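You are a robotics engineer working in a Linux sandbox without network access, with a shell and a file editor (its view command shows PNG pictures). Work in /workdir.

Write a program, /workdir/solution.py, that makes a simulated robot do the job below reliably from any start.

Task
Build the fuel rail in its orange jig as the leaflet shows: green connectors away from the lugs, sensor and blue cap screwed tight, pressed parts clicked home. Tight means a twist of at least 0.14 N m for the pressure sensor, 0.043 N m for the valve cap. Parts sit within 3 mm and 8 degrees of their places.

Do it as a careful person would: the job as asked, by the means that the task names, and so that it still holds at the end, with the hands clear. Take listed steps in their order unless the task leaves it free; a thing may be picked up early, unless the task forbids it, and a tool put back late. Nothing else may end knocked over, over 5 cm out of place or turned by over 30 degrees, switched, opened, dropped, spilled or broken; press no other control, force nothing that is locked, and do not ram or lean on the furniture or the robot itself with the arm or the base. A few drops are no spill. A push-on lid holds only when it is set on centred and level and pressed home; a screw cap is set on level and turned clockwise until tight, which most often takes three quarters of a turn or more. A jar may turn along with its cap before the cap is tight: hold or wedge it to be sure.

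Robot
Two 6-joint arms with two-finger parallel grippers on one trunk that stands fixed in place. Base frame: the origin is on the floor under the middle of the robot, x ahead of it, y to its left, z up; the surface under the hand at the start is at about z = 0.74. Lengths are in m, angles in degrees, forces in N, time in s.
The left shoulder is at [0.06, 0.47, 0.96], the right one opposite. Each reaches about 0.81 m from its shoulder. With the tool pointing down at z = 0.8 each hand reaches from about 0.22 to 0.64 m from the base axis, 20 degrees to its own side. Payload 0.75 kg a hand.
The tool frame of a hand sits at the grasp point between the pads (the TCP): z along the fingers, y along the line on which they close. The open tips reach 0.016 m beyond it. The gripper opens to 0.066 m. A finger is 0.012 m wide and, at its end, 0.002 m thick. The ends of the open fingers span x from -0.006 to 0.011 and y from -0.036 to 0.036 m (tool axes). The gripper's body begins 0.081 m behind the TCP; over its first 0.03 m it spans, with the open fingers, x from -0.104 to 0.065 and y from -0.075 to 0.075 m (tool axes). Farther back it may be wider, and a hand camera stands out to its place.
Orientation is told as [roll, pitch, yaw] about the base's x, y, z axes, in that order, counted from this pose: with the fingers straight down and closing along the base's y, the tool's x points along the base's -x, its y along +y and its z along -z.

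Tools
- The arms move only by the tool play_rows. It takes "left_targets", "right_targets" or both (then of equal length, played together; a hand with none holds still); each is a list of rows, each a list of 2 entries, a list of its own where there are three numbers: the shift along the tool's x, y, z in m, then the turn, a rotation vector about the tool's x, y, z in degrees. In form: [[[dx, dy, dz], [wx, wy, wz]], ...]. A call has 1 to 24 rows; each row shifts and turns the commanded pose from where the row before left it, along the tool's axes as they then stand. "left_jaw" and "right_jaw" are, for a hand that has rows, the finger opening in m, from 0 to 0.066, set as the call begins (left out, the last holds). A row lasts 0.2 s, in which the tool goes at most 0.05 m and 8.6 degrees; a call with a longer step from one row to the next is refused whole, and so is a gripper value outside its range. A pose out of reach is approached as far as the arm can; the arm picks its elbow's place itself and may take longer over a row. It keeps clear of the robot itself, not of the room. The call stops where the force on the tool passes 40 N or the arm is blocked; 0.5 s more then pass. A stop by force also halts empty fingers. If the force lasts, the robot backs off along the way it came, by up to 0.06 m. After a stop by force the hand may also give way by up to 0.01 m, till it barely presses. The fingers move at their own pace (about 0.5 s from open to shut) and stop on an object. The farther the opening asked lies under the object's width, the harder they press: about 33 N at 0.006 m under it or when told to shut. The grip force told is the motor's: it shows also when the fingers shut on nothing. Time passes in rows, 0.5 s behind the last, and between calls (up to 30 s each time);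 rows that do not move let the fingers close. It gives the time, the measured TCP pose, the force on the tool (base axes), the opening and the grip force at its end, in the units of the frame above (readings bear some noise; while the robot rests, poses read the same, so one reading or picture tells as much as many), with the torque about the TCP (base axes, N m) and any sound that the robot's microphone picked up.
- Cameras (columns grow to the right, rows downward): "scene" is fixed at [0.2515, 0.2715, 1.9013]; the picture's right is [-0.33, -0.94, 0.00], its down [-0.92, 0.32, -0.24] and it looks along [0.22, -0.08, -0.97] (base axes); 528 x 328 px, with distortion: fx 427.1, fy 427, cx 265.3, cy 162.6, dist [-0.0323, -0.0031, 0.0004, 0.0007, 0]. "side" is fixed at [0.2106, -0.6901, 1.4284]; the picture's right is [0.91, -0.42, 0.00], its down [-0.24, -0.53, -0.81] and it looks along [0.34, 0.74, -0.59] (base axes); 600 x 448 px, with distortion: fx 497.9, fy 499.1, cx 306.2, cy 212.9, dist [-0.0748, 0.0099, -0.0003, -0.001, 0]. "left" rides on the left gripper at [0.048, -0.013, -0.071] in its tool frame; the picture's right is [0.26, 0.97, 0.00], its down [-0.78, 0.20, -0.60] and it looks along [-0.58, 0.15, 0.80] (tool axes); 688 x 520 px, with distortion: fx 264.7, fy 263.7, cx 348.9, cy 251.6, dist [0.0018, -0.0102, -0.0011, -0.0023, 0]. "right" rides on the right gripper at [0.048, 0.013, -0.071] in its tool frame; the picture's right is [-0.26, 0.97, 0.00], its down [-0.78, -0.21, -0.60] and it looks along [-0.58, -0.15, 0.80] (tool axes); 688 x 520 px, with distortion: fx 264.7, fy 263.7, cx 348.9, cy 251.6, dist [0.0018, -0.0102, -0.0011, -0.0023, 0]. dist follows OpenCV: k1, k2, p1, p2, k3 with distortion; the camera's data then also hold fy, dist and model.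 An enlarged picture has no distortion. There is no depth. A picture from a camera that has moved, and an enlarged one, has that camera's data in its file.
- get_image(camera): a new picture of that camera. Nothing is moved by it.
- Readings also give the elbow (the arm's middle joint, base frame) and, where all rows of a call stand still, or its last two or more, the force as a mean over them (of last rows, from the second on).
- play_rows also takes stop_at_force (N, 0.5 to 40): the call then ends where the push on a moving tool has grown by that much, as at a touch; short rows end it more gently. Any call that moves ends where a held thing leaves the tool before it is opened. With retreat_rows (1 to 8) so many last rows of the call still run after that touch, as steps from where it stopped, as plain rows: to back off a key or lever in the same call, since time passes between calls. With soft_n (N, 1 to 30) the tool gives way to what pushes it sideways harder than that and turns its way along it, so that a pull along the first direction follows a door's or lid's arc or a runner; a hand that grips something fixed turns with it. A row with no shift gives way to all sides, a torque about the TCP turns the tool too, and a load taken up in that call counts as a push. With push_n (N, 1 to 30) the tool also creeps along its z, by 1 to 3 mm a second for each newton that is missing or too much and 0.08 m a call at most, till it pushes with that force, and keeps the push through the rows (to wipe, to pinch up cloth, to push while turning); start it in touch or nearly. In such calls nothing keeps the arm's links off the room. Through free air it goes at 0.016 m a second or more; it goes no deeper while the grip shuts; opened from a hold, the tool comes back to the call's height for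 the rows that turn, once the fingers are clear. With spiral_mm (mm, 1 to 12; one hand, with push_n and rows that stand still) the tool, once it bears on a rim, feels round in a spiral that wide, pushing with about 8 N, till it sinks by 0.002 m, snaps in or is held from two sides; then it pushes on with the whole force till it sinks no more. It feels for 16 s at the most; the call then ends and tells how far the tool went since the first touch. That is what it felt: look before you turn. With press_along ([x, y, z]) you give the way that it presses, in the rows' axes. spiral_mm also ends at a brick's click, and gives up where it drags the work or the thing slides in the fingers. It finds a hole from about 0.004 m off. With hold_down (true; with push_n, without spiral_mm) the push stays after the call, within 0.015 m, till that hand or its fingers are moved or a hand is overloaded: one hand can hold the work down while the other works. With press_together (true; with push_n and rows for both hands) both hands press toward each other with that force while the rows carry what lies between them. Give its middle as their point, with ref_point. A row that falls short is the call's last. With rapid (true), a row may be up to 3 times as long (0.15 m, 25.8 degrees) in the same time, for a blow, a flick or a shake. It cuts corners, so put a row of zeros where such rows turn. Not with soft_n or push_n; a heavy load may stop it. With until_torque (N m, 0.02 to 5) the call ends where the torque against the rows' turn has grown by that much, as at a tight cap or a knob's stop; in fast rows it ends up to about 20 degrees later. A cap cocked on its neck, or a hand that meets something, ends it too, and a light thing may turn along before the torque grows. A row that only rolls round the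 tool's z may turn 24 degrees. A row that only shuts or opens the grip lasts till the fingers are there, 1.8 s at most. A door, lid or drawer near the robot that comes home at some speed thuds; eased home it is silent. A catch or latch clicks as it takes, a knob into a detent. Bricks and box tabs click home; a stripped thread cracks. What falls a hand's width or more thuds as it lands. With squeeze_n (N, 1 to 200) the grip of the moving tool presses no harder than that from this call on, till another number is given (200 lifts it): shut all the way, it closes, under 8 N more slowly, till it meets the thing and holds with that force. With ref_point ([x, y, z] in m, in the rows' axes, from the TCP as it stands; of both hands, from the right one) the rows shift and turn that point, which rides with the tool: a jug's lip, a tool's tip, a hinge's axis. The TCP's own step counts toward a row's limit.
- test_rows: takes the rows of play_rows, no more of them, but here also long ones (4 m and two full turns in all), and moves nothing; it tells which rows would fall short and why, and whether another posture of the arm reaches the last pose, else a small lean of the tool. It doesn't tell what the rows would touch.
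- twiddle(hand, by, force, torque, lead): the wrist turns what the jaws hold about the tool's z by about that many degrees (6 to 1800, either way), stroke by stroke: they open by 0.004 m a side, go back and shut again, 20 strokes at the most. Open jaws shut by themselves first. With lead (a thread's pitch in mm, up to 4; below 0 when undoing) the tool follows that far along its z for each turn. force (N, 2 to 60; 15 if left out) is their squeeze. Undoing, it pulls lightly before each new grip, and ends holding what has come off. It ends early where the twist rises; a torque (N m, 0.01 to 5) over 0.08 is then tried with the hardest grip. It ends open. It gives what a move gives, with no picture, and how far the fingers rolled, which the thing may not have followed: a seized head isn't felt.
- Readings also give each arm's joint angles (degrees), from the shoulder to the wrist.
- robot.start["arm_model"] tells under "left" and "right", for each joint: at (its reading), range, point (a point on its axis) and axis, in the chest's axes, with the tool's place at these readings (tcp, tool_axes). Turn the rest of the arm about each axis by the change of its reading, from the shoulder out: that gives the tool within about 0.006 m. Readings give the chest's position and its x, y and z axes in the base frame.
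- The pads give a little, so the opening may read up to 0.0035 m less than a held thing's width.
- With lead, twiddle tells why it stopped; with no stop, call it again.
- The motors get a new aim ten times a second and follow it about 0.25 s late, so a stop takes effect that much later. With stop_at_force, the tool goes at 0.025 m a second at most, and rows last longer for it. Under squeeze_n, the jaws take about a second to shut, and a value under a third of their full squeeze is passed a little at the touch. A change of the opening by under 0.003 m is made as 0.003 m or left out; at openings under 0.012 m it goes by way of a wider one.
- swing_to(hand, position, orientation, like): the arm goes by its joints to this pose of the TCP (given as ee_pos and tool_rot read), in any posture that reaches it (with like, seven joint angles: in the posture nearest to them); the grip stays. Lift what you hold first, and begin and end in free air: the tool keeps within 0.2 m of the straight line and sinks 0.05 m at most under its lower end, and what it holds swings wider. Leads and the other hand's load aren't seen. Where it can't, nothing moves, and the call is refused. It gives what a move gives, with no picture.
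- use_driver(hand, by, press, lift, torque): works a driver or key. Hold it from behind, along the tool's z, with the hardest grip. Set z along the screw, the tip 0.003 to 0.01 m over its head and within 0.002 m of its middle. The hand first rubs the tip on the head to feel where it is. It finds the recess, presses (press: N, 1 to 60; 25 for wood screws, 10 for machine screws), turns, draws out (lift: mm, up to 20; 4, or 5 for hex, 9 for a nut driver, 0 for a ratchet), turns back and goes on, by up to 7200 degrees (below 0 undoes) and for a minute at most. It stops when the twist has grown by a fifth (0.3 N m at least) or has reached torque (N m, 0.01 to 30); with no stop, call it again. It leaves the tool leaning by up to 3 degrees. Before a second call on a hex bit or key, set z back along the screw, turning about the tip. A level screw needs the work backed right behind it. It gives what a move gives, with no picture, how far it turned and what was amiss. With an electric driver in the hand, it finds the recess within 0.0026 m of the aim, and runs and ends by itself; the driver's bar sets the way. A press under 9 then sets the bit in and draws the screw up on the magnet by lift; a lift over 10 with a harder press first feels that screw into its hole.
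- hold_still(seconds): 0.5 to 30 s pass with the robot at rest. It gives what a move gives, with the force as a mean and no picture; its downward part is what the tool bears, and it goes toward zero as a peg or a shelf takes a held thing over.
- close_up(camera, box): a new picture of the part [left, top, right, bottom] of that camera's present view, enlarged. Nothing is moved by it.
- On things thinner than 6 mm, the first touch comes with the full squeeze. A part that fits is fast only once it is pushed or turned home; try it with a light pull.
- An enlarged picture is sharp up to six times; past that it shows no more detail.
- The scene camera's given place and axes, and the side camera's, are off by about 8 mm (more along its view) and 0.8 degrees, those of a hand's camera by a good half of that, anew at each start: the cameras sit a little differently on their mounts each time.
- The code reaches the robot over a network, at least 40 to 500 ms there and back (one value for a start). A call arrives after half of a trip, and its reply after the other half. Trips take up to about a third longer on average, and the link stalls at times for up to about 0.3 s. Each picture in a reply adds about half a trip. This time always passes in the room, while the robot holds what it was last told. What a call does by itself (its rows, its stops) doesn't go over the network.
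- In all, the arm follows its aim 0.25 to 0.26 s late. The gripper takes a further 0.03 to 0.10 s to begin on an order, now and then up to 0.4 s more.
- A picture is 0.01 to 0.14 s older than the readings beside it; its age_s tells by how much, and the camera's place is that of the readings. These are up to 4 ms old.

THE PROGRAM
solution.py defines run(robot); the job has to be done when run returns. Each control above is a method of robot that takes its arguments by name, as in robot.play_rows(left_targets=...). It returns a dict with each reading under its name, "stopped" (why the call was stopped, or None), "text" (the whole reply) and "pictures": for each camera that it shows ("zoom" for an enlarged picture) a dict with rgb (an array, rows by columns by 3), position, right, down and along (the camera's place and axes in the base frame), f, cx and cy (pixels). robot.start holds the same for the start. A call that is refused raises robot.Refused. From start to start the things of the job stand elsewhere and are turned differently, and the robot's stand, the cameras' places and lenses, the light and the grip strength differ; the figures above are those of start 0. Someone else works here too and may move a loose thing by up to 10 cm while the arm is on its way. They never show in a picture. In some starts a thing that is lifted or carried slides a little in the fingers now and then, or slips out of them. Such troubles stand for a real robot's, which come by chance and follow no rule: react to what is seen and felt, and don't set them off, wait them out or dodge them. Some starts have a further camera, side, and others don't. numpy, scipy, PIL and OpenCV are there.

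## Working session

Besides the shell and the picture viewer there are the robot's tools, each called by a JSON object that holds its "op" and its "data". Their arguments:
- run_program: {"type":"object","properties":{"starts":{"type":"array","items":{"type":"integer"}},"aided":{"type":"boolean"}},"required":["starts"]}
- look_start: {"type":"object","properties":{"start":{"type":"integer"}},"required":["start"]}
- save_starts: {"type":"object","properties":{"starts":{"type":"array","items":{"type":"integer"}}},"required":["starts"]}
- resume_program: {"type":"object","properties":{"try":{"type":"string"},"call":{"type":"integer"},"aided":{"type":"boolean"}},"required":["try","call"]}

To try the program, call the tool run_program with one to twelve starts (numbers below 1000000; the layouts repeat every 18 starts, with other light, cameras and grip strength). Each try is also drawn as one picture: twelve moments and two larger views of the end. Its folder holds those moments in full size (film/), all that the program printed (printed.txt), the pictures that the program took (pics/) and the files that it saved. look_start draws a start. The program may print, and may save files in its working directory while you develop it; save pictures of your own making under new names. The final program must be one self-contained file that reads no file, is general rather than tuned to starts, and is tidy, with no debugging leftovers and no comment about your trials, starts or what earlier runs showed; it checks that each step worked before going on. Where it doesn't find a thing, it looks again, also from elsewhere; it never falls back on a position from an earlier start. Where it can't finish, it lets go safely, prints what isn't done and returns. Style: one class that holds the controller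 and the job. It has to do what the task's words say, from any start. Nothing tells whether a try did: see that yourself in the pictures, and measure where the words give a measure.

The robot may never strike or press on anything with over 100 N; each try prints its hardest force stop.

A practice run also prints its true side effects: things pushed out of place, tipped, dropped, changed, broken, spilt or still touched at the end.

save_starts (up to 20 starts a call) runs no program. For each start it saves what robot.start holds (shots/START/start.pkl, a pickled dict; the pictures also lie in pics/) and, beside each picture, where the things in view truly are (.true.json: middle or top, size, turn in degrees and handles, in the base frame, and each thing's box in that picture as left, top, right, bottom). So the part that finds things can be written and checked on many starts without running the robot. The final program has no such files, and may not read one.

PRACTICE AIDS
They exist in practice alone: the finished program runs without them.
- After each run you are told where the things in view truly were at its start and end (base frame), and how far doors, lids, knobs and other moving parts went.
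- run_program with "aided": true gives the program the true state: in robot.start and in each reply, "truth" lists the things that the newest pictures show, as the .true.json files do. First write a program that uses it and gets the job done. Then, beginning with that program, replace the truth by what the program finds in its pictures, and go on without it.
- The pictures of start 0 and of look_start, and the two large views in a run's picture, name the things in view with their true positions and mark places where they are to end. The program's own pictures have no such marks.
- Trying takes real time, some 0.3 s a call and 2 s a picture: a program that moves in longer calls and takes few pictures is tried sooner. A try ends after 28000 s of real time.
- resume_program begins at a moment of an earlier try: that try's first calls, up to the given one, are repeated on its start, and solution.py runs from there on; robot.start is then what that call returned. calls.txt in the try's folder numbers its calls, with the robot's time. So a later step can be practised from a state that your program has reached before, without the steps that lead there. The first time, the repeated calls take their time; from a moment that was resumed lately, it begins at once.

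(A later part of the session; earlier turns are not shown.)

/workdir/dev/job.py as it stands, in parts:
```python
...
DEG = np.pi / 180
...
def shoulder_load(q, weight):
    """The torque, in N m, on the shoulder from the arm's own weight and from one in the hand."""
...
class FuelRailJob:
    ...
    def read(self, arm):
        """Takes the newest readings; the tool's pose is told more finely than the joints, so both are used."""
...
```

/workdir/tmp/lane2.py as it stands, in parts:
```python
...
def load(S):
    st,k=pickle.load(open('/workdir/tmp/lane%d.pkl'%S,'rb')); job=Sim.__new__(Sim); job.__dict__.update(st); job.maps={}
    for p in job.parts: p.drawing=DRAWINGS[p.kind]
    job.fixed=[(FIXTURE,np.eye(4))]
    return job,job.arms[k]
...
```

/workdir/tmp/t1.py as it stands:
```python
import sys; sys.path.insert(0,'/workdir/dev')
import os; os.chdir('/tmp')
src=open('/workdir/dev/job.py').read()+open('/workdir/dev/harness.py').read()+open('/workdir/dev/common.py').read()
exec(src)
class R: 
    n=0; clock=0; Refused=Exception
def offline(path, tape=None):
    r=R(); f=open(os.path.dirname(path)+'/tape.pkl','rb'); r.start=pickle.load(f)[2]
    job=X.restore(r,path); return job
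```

```bash
cd /workdir; for d in runs/050* runs/051*; do echo == $d; grep -E "LOOK|RAISE|close_on|no tuck|stopped" $d/log.txt | cut -c1-200; done
```

```text
== runs/050_start29
#115 t=260 cpu=13   close_on left w 22.0 end 0 lean 40 open 21.6 [2.1 1.3] q [ 45.  60.  55. -28.  28.  35.]
#117 t=263 cpu=13 LOOK picked True [ 0.5 -0.1  0.2] [-0.   0.1 -0.2] open 21.6 grip 32.8 roll 0
#119 t=267 cpu=13 LOOK swung True [ 0. -0.  0.] [-0. -0.  0.] open 21.6 grip 33.0 roll 1
   #121 play_rows: stopped in row 3 (left hand): the force on the tool passed its limit at 40 N (the readings are from after the stop); the commanded pose is now the measured one
#122 t=276 cpu=14 RAISE load 10.60 [ 64.  60.  47. -43.  62.  81.] by 0.0 end load 10.55 [-1.7, 5.9, -4.3]
   #123 play_rows: stopped in row 3 (left hand): the force on the tool passed its limit at 40 N (the readings are from after the stop); the commanded pose is now the measured one
   #126 play_rows: stopped in row 3 (left hand): the force on the tool passed its limit at 40 N (the readings are from after the stop); the commanded pose is now the measured one
#127 t=284 cpu=14 RAISE load 10.41 [ 62.  60.  48. -43.  70.  93.] by 0.1 end load 10.35 [-3.9, 7.9, -4.7]
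   #128 play_rows: stopped in row 3 (left hand): the force on the tool passed its limit at 40 N (the readings are from after the stop); the commanded pose is now the measured one
#131 t=292 cpu=15 RAISE load 10.21 [ 64.  60.  47. -42.  80. 102.] by 3.6 end load 10.07 [13.0, -27.6, -11.5]
#134 t=299 cpu=15 RAISE load 10.03 [ 69.  60.  47. -39.  87. 112.] by 3.7 end load 9.89 [12.1, -28.7, -10.9]
#137 t=308 cpu=16 RAISE load 9.83 [ 56.  60.  45. -32.  98. 126.] by 3.8 end load 9.68 [17.8, -27.1, -11.5]
#140 t=315 cpu=16 RAISE load 9.60 [ 57.  60.  46. -22. 107. 144.] by 3.6 end load 9.47 [17.8, -25.3, -11.0]
#143 t=323 cpu=17 RAISE load 9.45 [ 51.  60.  47.  -7. 112. 168.] by 4.0 end load 9.31 [16.9, -21.1, -10.3]
#145 t=325 cpu=17 LOOK end True [ 0.1 -0.  -0.2] [ 1.8 -1.5  0.9] open 21.5 grip 33.0 roll 2
== runs/051_start19
#116 t=233 cpu=14   close_on right w 22.0 end 0 lean 35 open 21.6 [-0.7  0.7] q [35. 53. 67.  1. 26. -4.]
#118 t=235 cpu=15 LOOK picked True [ 0.1 -0.   0.2] [ 0.1 -0.1 -0.1] open 21.6 grip 32.6 roll 0
#120 t=240 cpu=15 LOOK swung True [ 0.  -0.   0.1] [0.  0.2 0.1] open 21.6 grip 32.5 roll 0
   #122 play_rows: stopped in row 4 (right hand): the force on the tool passed its limit at 40 N (the readings are from after the stop); the commanded pose is now the measured one
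#123 t=245 cpu=15 RAISE load 10.61 [52. 53. 57. -1. 36.  0.] by 0.5 end load 10.55 [-4.6, -6.0, -4.7]
   #126 play_rows: stopped in row 3 (right hand): the force on the tool passed its limit at 40 N (the readings are from after the stop); the commanded pose is now the measured one
#127 t=254 cpu=16 RAISE load 10.42 [ 48.  53.  58. -34.  48.  59.] by 0.0 end load 10.34 [-10.7, -12.7, -5.3]
   #128 play_rows: stopped in row 3 (right hand): the force on the tool passed its limit at 40 N (the readings are from after the stop); the commanded pose is now the measured one
   #131 play_rows: stopped in row 4 (right hand): the force on the tool passed its limit at 40 N (the readings are from after the stop); the commanded pose is now the measured one
#132 t=261 cpu=17 RAISE load 10.22 [ 53.  53.  53. -37.  67.  82.] by 0.3 end load 10.16 [-8.0, -9.8, -6.2]
#135 t=267 cpu=17 RAISE load 10.04 [ 59.  53.  54. -37.  72.  94.] by 3.6 end load 9.86 [16.8, 26.8, -9.5]
#138 t=274 cpu=17 RAISE load 9.84 [ 60.  53.  54. -36.  82. 106.] by 3.8 end load 9.64 [16.7, 27.2, -9.8]
#141 t=280 cpu=18 RAISE load 9.62 [ 55.  53.  56. -32.  87. 118.] by 3.7 end load 9.44 [16.4, 24.2, -11.0]
#144 t=286 cpu=18 RAISE load 9.46 [ 56.  54.  58. -30.  90. 127.] by 4.0 end load 9.28 [16.7, 24.5, -10.7]
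#146 t=288 cpu=18 LOOK end True [ 0.1 -0.  -0.1] [ 0.  -0.1 -0.1] open 21.6 grip 32.1 roll 0
```

```bash
cd /workdir; cat > tmp/lifts.py <<'E'
exec(open('/workdir/tmp/t1.py').read())
import glob
bad=[];good=[]
for d in sorted(glob.glob('/workdir/runs/*/drives.pkl')):
    f=open(d,'rb')
    log=open(os.path.dirname(d)+'/log.txt').read() if os.path.exists(os.path.dirname(d)+'/log.txt') else ''
    while True:
        try: r=pickle.load(f)
        except Exception: break
        if len(r)!=9: continue
        side,w,ok,exact,q0,path,bias,q,n=r
        if w>1 and w!=4: w=4
        L0,L1=shoulder_load(q0,w),shoulder_load(q,w)
        if not ok or abs(q[1]-path[-1][1])>2*DEG:
            why=[l for l in log.split('\n') if any('#%d play'%k in l for k in (n,n-1,n-2))]
            if not any('held thing' in x for x in why): bad.append((L1,d[14:-11],n,w,ok,(q0/DEG).round(),(q/DEG).round(),(path[-1]/DEG).round(),why[0][28:90] if why else ''))
        elif path[-1][1]<q0[1]-2*DEG: good.append((L0,w,(q0/DEG).round(),(q/DEG).round()))
for b in sorted(bad,key=lambda b:b[0]): print('%.2f'%b[0],*b[1:])
print()
for g in sorted(good,key=lambda b:-b[0])[:12]: print('%.2f'%g[0],*g[1:])
E
python3 tmp/lifts.py | cut -c1-260
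```

```text
0.41 043_start16 770 0 False [ 75.  51.  50. -10.  95. -19.] [-19. -36. 123.  -8.  95. -18.] [-23. -34. 131.  -6.  86. -22.] 
1.34 028_start0 586 0 True [ 74.  50.  81. -62.  52. -46.] [-35. -26. 128.  -1.  79. -35.] [-36. -29. 127.  -2.  82. -37.] 
1.35 029_start0 588 0 True [44. 52. 51.  0. 46. -4.] [-35. -26. 127.  -2.  79. -35.] [-36. -29. 127.  -2.  82. -37.] 
1.35 031_start0 588 0 True [44. 52. 51.  0. 46. -4.] [-35. -26. 127.  -2.  79. -35.] [-36. -29. 127.  -2.  82. -37.] 
1.36 030_start0 588 0 True [44. 52. 52.  0. 45. -5.] [-35. -26. 127.  -2.  79. -35.] [-36. -29. 127.  -2.  82. -37.] 
4.94 038_start15 59 0 False [ 64.  47.  67. -29.  27.   5.] [ 22.  10.  92. -11.  57. -16.] [-32. -37. 132.  -1.  84. -30.] 
6.92 031_start0 614 0 True [-35. -26. 127.  -2.  79. -35.] [ 31.  35.  63.  47.  69. -38.] [ 32.  33.  66.  46.  69. -38.] 
7.11 028_start0 584 0 True [ 73.  52.  80. -64.  50. -46.] [ 74.  50.  81. -62.  52. -46.] [ 76.  47.  84. -62.  53. -46.] 
7.35 043_start16 736 0 True [ 74.  50.  61. -10.  83. -19.] [ 74.  50.  64. -10.  79. -19.] [ 74.  52.  66. -11.  73. -19.] 
7.36 043_start16 757 0 True [ 74.  51.  60. -10.  84. -19.] [ 74.  51.  65. -11.  77. -19.] [ 74.  53.  66. -10.  74. -19.] 
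7.38 043_start16 715 0 True [ 74.  50.  61. -10.  83. -19.] [ 74.  50.  63. -10.  80. -19.] [ 74.  52.  66. -11.  73. -19.] 
7.38 043_start16 722 0 True [ 74.  50.  58. -10.  88. -19.] [ 74.  50.  63. -11.  80. -18.] [ 74.  52.  66. -11.  73. -19.] 
7.39 043_start16 701 0 True [ 72.  51.  58.  -9.  84. -18.] [ 74.  51.  63. -10.  78. -19.] [ 74.  53.  66. -10.  74. -19.] 
7.43 031_start0 615 0 True [ 31.  35.  63.  47.  69. -38.] [ 37.  43.  59.  47.  62. -37.] [ 38.  41.  62.  47.  61. -37.] 
7.95 031_start0 585 0 True [ 74.  50.  82. -63.  52. -45.] [44. 52. 51.  0. 46. -4.] [45. 50. 55. -1. 45. -3.] 
7.95 030_start0 585 0 True [ 74.  50.  82. -63.  52. -45.] [44. 52. 52.  0. 45. -5.] [45. 50. 55. -1. 45. -3.] 
7.96 029_start0 585 0 True [ 74.  50.  82. -63.  52. -45.] [44. 52. 51.  0. 46. -4.] [45. 50. 55. -1. 45. -3.] 
9.17 043_start9 147 4.0 False [ 56.  57.  55. -20.  28.  23.] [ 49.  56.  51. -48. 125. 124.] [ 48.  57.  77. -38. 111. 144.] 
9.19 043_start0 141 4.0 False [ 56.  60.  50. -33.  29.  40.] [ 52.  60.  55. -62. 125. 115.] [ 51.  60.  79. -51. 120. 137.] 
9.53 039_start0 134 4.0 False [ 56.  60.  49. -32.  30.  40.] [ 46.  60.  40. -53. 125. 114.] [ 44.  60.  75. -35. 122. 145.] 
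9.89 047_start24 126 4.0 True [26. 48. 71. -0. 46. -3.] [26. 48. 65. -0. 52. -3.] [26. 45. 70. -0. 49. -3.] 
10.13 039_start16 126 4.0 True [28. 50. 68. -2. 42. 14.] [28. 50. 62. -1. 48. 13.] [28. 47. 68. -2. 45. 13.] 
10.14 043_start16 128 4.0 True [28. 50. 68. -2. 42. 14.] [28. 50. 62. -2. 48. 13.] [28. 47. 67. -2. 45. 13.] 
10.17 047_start22 116 4.0 True [32. 50. 68. -2. 41.  5.] [32. 50. 61. -1. 48.  5.] [32. 47. 67. -2. 45.  5.] 
10.18 036_start4 117 4.0 True [32. 50. 68. -2. 41.  5.] [33. 50. 61. -2. 47.  5.] [32. 47. 67. -2. 44.  5.] 
10.37 047_start31 161 4.0 True [31. 51. 71.  8. 25. -5.] [31. 51. 64.  7. 31. -3.] [31. 48. 71.  8. 28. -4.] 
10.37 047_start25 117 4.0 True [39. 52. 68. -7. 31.  9.] [39. 52. 62. -6. 37.  8.] [39. 49. 68. -6. 34.  9.] 
10.45 036_start4 129 4.0 True [32. 54. 61.  0. 44. -0.] [32. 53. 54.  0. 51. -0.] [32. 51. 60.  0. 48. -0.] 
10.49 036_start4 153 4.0 True [34. 52. 66. -5. 31. 10.] [34. 52. 60. -4. 37.  9.] [34. 49. 66. -5. 34. 10.] 
10.52 049_start19 117 4.0 True [35. 53. 67.  1. 26. -4.] [35. 53. 61.  0. 32. -4.] [35. 50. 67.  0. 30. -4.] 
10.54 051_start19 117 4.0 True [35. 53. 67.  1. 26. -4.] [35. 53. 60.  1. 33. -4.] [35. 50. 67.  0. 29. -4.] 
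10.54 047_start21 133 4.0 True [ 33.  54.  62.   8.  36. -11.] [ 33.  54.  57.   7.  42. -10.] [ 33.  51.  62.   8.  39. -11.] 
10.54 047_start19 117 4.0 True [35. 53. 67.  1. 26. -4.] [35. 53. 60.  0. 33. -4.] [35. 50. 67.  0. 29. -4.] 
10.54 036_start4 165 4.0 True [ 32.  53.  64.   7.  32. -11.] [ 32.  53.  58.   6.  38. -10.] [ 32.  50.  64.   6.  35. -11.] 
10.57 036_start1 116 4.0 True [ 32.  54.  64.  21.  31. -37.] [ 32.  54.  58.  18.  37. -34.] [ 32.  51.  64.  19.  34. -35.] 
10.57 036_start3 189 4.0 True [ 33.  54.  62.   9.  36. -12.] [ 33.  54.  56.   8.  42. -11.] [ 33.  51.  62.   9.  39. -11.] 
10.57 036_start4 141 4.0 True [37. 54. 61. -3. 39.  8.] [37. 54. 54. -3. 46.  7.] [37. 51. 60. -3. 42.  8.] 
10.61 036_start3 201 4.0 True [34. 54. 64. -5. 29. 12.] [34. 55. 58. -5. 35. 12.] [34. 51. 64. -5. 32. 12.] 
10.67 043_start5 140 4.0 True [ 34.  55.  68. -47.  19.  57.] [ 34.  55.  62. -36.  24.  45.] [ 34.  51.  69. -42.  21.  51.] 
10.67 039_start5 143 4.0 True [ 34.  55.  68. -46.  19.  56.] [ 34.  55.  62. -35.  24.  44.] [ 34.  51.  69. -41.  21.  50.] 
10.68 047_start26 143 4.0 True [ 41.  55.  65. -19.  24.  31.] [ 41.  55.  58. -15.  31.  26.] [ 41.  52.  65. -17.  27.  29.] 
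10.79 039_start10 153 4.0 True [ 25.  56.  63.  10.  23. -14.] [ 25.  56.  57.   8.  29. -12.] [ 25.  53.  63.   9.  26. -13.] 
10.81 039_start9 147 4.0 True [ 40.  56.  66. -38.  16.  42.] [ 40.  56.  59. -28.  21.  32.] [ 40.  52.  67. -33.  18.  37.] 
10.82 036_start5 115 4.0 True [30. 57. 59. -1. 29. -1.] [29. 57. 53. -1. 35. -2.] [30. 54. 59. -1. 32. -1.] 
10.86 043_start9 142 4.0 True [ 39.  57.  61. -24.  23.  28.] [ 39.  57.  55. -19.  28.  23.] [ 39.  54.  61. -21.  25.  25.] 
11.03 048_start29 116 4.0 True [ 45.  59.  56. -28.  28.  35.] [ 45.  59.  49. -24.  33.  30.] [ 45.  56.  56. -26.  30.  33.] 
11.04 043_start12 136 4.0 True [ 44.  59.  54. -18.  30.  19.] [ 44.  59.  48. -16.  36.  17.] [ 44.  56.  54. -17.  33.  18.] 
11.04 050_start29 116 4.0 True [ 45.  60.  55. -28.  28.  35.] [ 45.  59.  49. -24.  34.  30.] [ 45.  56.  56. -26.  30.  33.] 
11.04 047_start29 116 4.0 True [ 45.  60.  55. -27.  28.  35.] [ 45.  59.  49. -23.  34.  30.] [ 45.  56.  56. -25.  30.  32.] 
11.05 039_start12 127 4.0 True [ 44.  60.  54. -18.  30.  20.] [ 44.  60.  47. -16.  36.  17.] [ 44.  57.  54. -18.  33.  19.] 
11.07 043_start0 137 4.0 True [ 39.  61.  56. -39.  25.  48.] [ 39.  61.  50. -32.  30.  40.] [ 39.  57.  57. -36.  27.  44.] 
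11.08 036_start0 139 4.0 True [ 41.  61.  57. -56.  25.  68.] [ 41.  61.  51. -47.  28.  57.] [ 41.  58.  58. -52.  26.  63.] 
11.09 039_start0 129 4.0 True [ 39.  61.  56. -39.  25.  48.] [ 39.  61.  49. -32.  30.  40.] [ 39.  57.  56. -36.  28.  44.] 
11.13 036_start0 127 4.0 True [35. 61. 53. -5. 26.  2.] [35. 61. 47. -4. 32.  1.] [35. 57. 54. -5. 28.  2.] 

8.82 4.0 [  59.   43.   79.    7.   63. -127.] [  59.   41.   78.    7.   66. -127.]
8.77 4.0 [58. 44. 78. -1. 68. -5.] [58. 41. 77. -1. 72. -5.]
8.67 4.0 [ 65.  60.  73. -66. 112. 119.] [ 66.  28. 105. -61.  54. 114.]
8.67 4.0 [ 63.  60.  73. -67. 113. 118.] [ 61.  29.  98. -43.  48. 104.]
8.62 4.0 [-23.  41.  84.   4.  57. -37.] [-23.  38.  83.   4.  61. -38.]
8.55 0.2 [ 18.  68.  40.  19.  38. -55.] [ 18.  65.  41.  18.  40. -54.]
8.54 0.2 [35. 67. 43. -7. 31.  5.] [35. 64. 44. -6. 33.  5.]
8.52 0.2 [ 18.  65.  41.  18.  40. -54.] [  49.   49.   75.   42.   58. -102.]
8.51 0 [ 31.  69.  39.  -3.  26. -16.] [ 28.  65.  49.   1.  20. -22.]
8.50 0.2 [35. 64. 44. -6. 33.  5.] [ 65.  59.  54.  11.  28. -20.]
8.49 0.2 [ 26.  65.  46.   8.  26. -10.] [ 26.  62.  48.   7.  27. -10.]
8.48 0.2 [ 46.  68.  38. -27.  55.  55.] [ 46.  65.  38. -26.  57.  54.]
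```

```bash
cd /workdir && ls && wc -l src/* && cat src/a_base.py
```

```text
build.py
dev
mont.py
pics
runs
shots
solution.py
src
src_bak1
src_bak2
src_bak3
src_bak4
start0
tmp
   172 src/a_base.py
   333 src/b_shapes.py
   288 src/c_vision.py
   467 src/d_control.py
    62 src/e_setup.py
   217 src/f_find.py
   240 src/g_handle.py
   411 src/h_fit.py
  2190 total
"""Builds the fuel rail in its jig.

The hand cameras do all the seeing: drawings of the parts are fitted to the edges in their pictures.
The jig serves as the gauge that both arms are calibrated against, and as the frame of the work:
x runs along the rail to the inlet, y towards the lugs, z up from the table.
Lengths are in mm, angles in radians unless named as degrees; a pose is a 4 x 4 matrix.
"""
from contextlib import contextmanager, suppress
from functools import cache
from itertools import product
from types import SimpleNamespace as Record

import cv2
import numpy as np
from scipy.spatial import ConvexHull
from scipy.spatial.transform import Rotation

DEG = np.pi / 180


# ---------------------------------------------------------------- poses

def unit(v):
    return v / np.maximum(np.linalg.norm(v, axis=-1, keepdims=True), 1e-12)


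def shift(x=0.0, y=0.0, z=0.0):
    """A pure translation, or a stack of them."""
    offset = np.stack(np.broadcast_arrays(x, y, z), -1)
    pose = np.broadcast_to(np.eye(4), offset.shape[:-1] + (4, 4)).copy()
    pose[..., :3, 3] = offset
    return pose


def turn(axis, angle):
    """A rotation about axis 'x', 'y' or 'z', or a stack of them."""
    i, j = {'x': (1, 2), 'y': (2, 0), 'z': (0, 1)}[axis]
    pose = np.broadcast_to(np.eye(4), np.shape(angle) + (4, 4)).copy()
    pose[..., i, i] = pose[..., j, j] = np.cos(angle)
    pose[..., j, i] = np.sin(angle)
    pose[..., i, j] = -pose[..., j, i]
    return pose


def frame(rotation, position):
    pose = np.eye(4)
    pose[:3, :3], pose[:3, 3] = rotation, position
    return pose


def inverse(pose):
    return np.linalg.inv(pose)


def nudge(step):
    """The pose that a shift and a rotation vector (six numbers) stand for."""
    return frame(Rotation.from_rotvec(step[3:]).as_matrix(), step[:3])


def difference(a, b):
    """The shift and rotation vector that lead from pose a to pose b, in the axes of a."""
    step = inverse(a) @ b
    return np.r_[step[:3, 3], Rotation.from_matrix(step[:3, :3]).as_rotvec()]


def carried(pose, points):
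    return np.asarray(points) @ pose[:3, :3].T + pose[:3, 3]


def adjoint(pose):
    """Takes a small motion given in the frame `pose` to the frame that `pose` is given in."""
    rotation = pose[:3, :3]
    return np.block([[rotation, np.cross(pose[:3, 3], rotation.T).T], [np.zeros((3, 3)), rotation]])


def scatter(lengths, degrees):
    """The covariance of a pose with these standard deviations along and about its axes."""
    return np.diag(np.r_[np.broadcast_to(lengths, 3), np.broadcast_to(degrees, 3) * DEG] ** 2)


def slant(pose):
    """The angle between the z axis of a pose and the vertical."""
    return np.arccos(np.clip(pose[..., 2, 2], -1, 1))


def apart(a, b, length, degrees):
    """Whether two poses of a part differ by more than so much, in place or in the direction of its axis."""
    return np.linalg.norm(a[:3, 3] - b[:3, 3]) > length or a[:3, 2] @ b[:3, 2] < np.cos(degrees * DEG)


def hand_turns(rng, count, lean):
    """Random orientations of a hand that points down, leaning by so many degrees at most."""
    tilt, heading, yaw = rng.uniform((0, -np.pi, -np.pi), (lean * DEG, np.pi, np.pi), (count, 3)).T
    return turn('z', heading) @ turn('x', tilt) @ turn('z', yaw) @ frame(FINGERS_DOWN, 0)


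FINGERS_DOWN = np.diag([-1.0, 1.0, -1.0])
SPINS = turn('z', np.arange(24) * 15 * DEG)


# ---------------------------------------------------------------- the arm

SIDES = {'left': -1.0, 'right': 1.0}
TABLE_HEIGHT = 740.0
UPPER_ARM, FOREARM, HAND = np.array([60.0, 0.0, 300.0]), 300.0, 199.7
CRANK = np.arctan2(UPPER_ARM[0], UPPER_ARM[2])
LEAST_BEND = 21 * DEG
JOINT_LIMITS = np.array([[-150, -60, 30, -150, 12, -168], [150, 70, 150, 150, 122, 168]]) * DEG
JOINT_STIFFNESS = np.array([150, 260, 380, 58, 130, 10]) * 1000.0
SHOULDER_LIFTS, EASY_LOAD = 8.9, 8.3


def links(side, q):
    """The frames of the six joints and of the tool, seen from the shoulder."""
    q = np.moveaxis(q, -1, 0)
    waist = turn('z', side * q[0])
    shoulder = waist @ turn('y', q[1])
    elbow = shoulder @ shift(*UPPER_ARM) @ turn('y', q[2])
    forearm = elbow @ shift(z=FOREARM) @ turn('z', side * q[3])
    wrist = forearm @ turn('y', q[4])
    flange = wrist @ turn('z', side * q[5])
    return np.array([waist, shoulder, elbow, forearm, wrist, flange, flange @ shift(z=HAND)])


def joint_axes(side, frames):
    return frames[np.arange(6), :3, [2, 1, 1, 2, 1, 2]] * np.array([side, 1, 1, side, 1, side])[:, None]


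def jacobian(side, frames, point):
    """How a point that rides with the tool moves and turns with each joint."""
    axes = joint_axes(side, frames)
    return np.vstack([np.cross(axes, point - frames[:6, :3, 3]).T, axes.T])


def weight_torques(side, q):
    """The torque, in N m, that the arm's own weight puts on each joint."""
    frames = links(side, q)
    axes, torques = joint_axes(side, frames), np.zeros(6)
    for link, mass, centre in ((1, 0.8, (42, 0, 210)), (2, 0.7, (0, 0, 150)), (5, 0.6, (-15, 0, 80))):
        levers = carried(frames[link], centre) - frames[:link + 1, :3, 3]
        torques[:link + 1] += (axes[:link + 1] * np.cross(levers, [0, 0, -0.00981 * mass])).sum(1)
    return torques


def shoulder_load(q, weight):
    """The torque, in N m, on the shoulder from the arm's own weight and from one in the hand."""
    _, shoulder, elbow, forearm, wrist, _ = np.moveaxis(q, -1, 0)
    dip = shoulder + elbow
    hand = np.cos(wrist) * np.sin(dip) + np.sin(wrist) * np.cos(forearm) * np.cos(dip)
    return ((5.58 + 0.306 * weight) * np.sin(shoulder + CRANK) + (2.8 + 0.3 * weight) * np.sin(dip) +
            (0.47 + 0.21 * weight) * hand)


def joints_for(side, poses):
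    """Joint angles for tool poses seen from the shoulder, and whether the arm is long enough."""
    wrist = poses[..., :3, 3] - HAND * poses[..., :3, 2]
    radius, upper = np.hypot(wrist[..., 0], wrist[..., 1]), np.linalg.norm(UPPER_ARM)
    cosine = (radius ** 2 + wrist[..., 2] ** 2 - upper ** 2 - FOREARM ** 2) / (2 * upper * FOREARM)
    bend = np.arccos(np.clip(cosine, -1, np.cos(LEAST_BEND)))
    rise = np.arctan2(radius, wrist[..., 2]) - np.arctan2(FOREARM * np.sin(bend), upper + FOREARM * np.cos(bend))
    heading = np.arctan2(wrist[..., 1], wrist[..., 0])
    rest = turn('y', -rise - bend) @ turn('z', -heading) @ poses
    q = [side * heading, rise - CRANK, bend + CRANK, side * np.arctan2(rest[..., 1, 2], rest[..., 0, 2]),
         slant(rest), side * np.arctan2(rest[..., 2, 1], -rest[..., 2, 0])]
    return np.stack(q, -1), cosine <= np.cos(LEAST_BEND)


def strain(q):
    """How near to its limits an arm is; with the elbow stretched, friction also reads as a large force."""
    _, _, elbow, forearm, wrist, roll = np.moveaxis(q / DEG, -1, 0)
    return (np.maximum(56 - elbow, 0) / 12) ** 2 + (np.maximum(38 - elbow, 0) / 2) ** 2 + (forearm / 100) ** 2 + \
        (roll / 160) ** 6 + (np.maximum(abs(wrist - 68) - 38, 0) / 17) ** 2
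```

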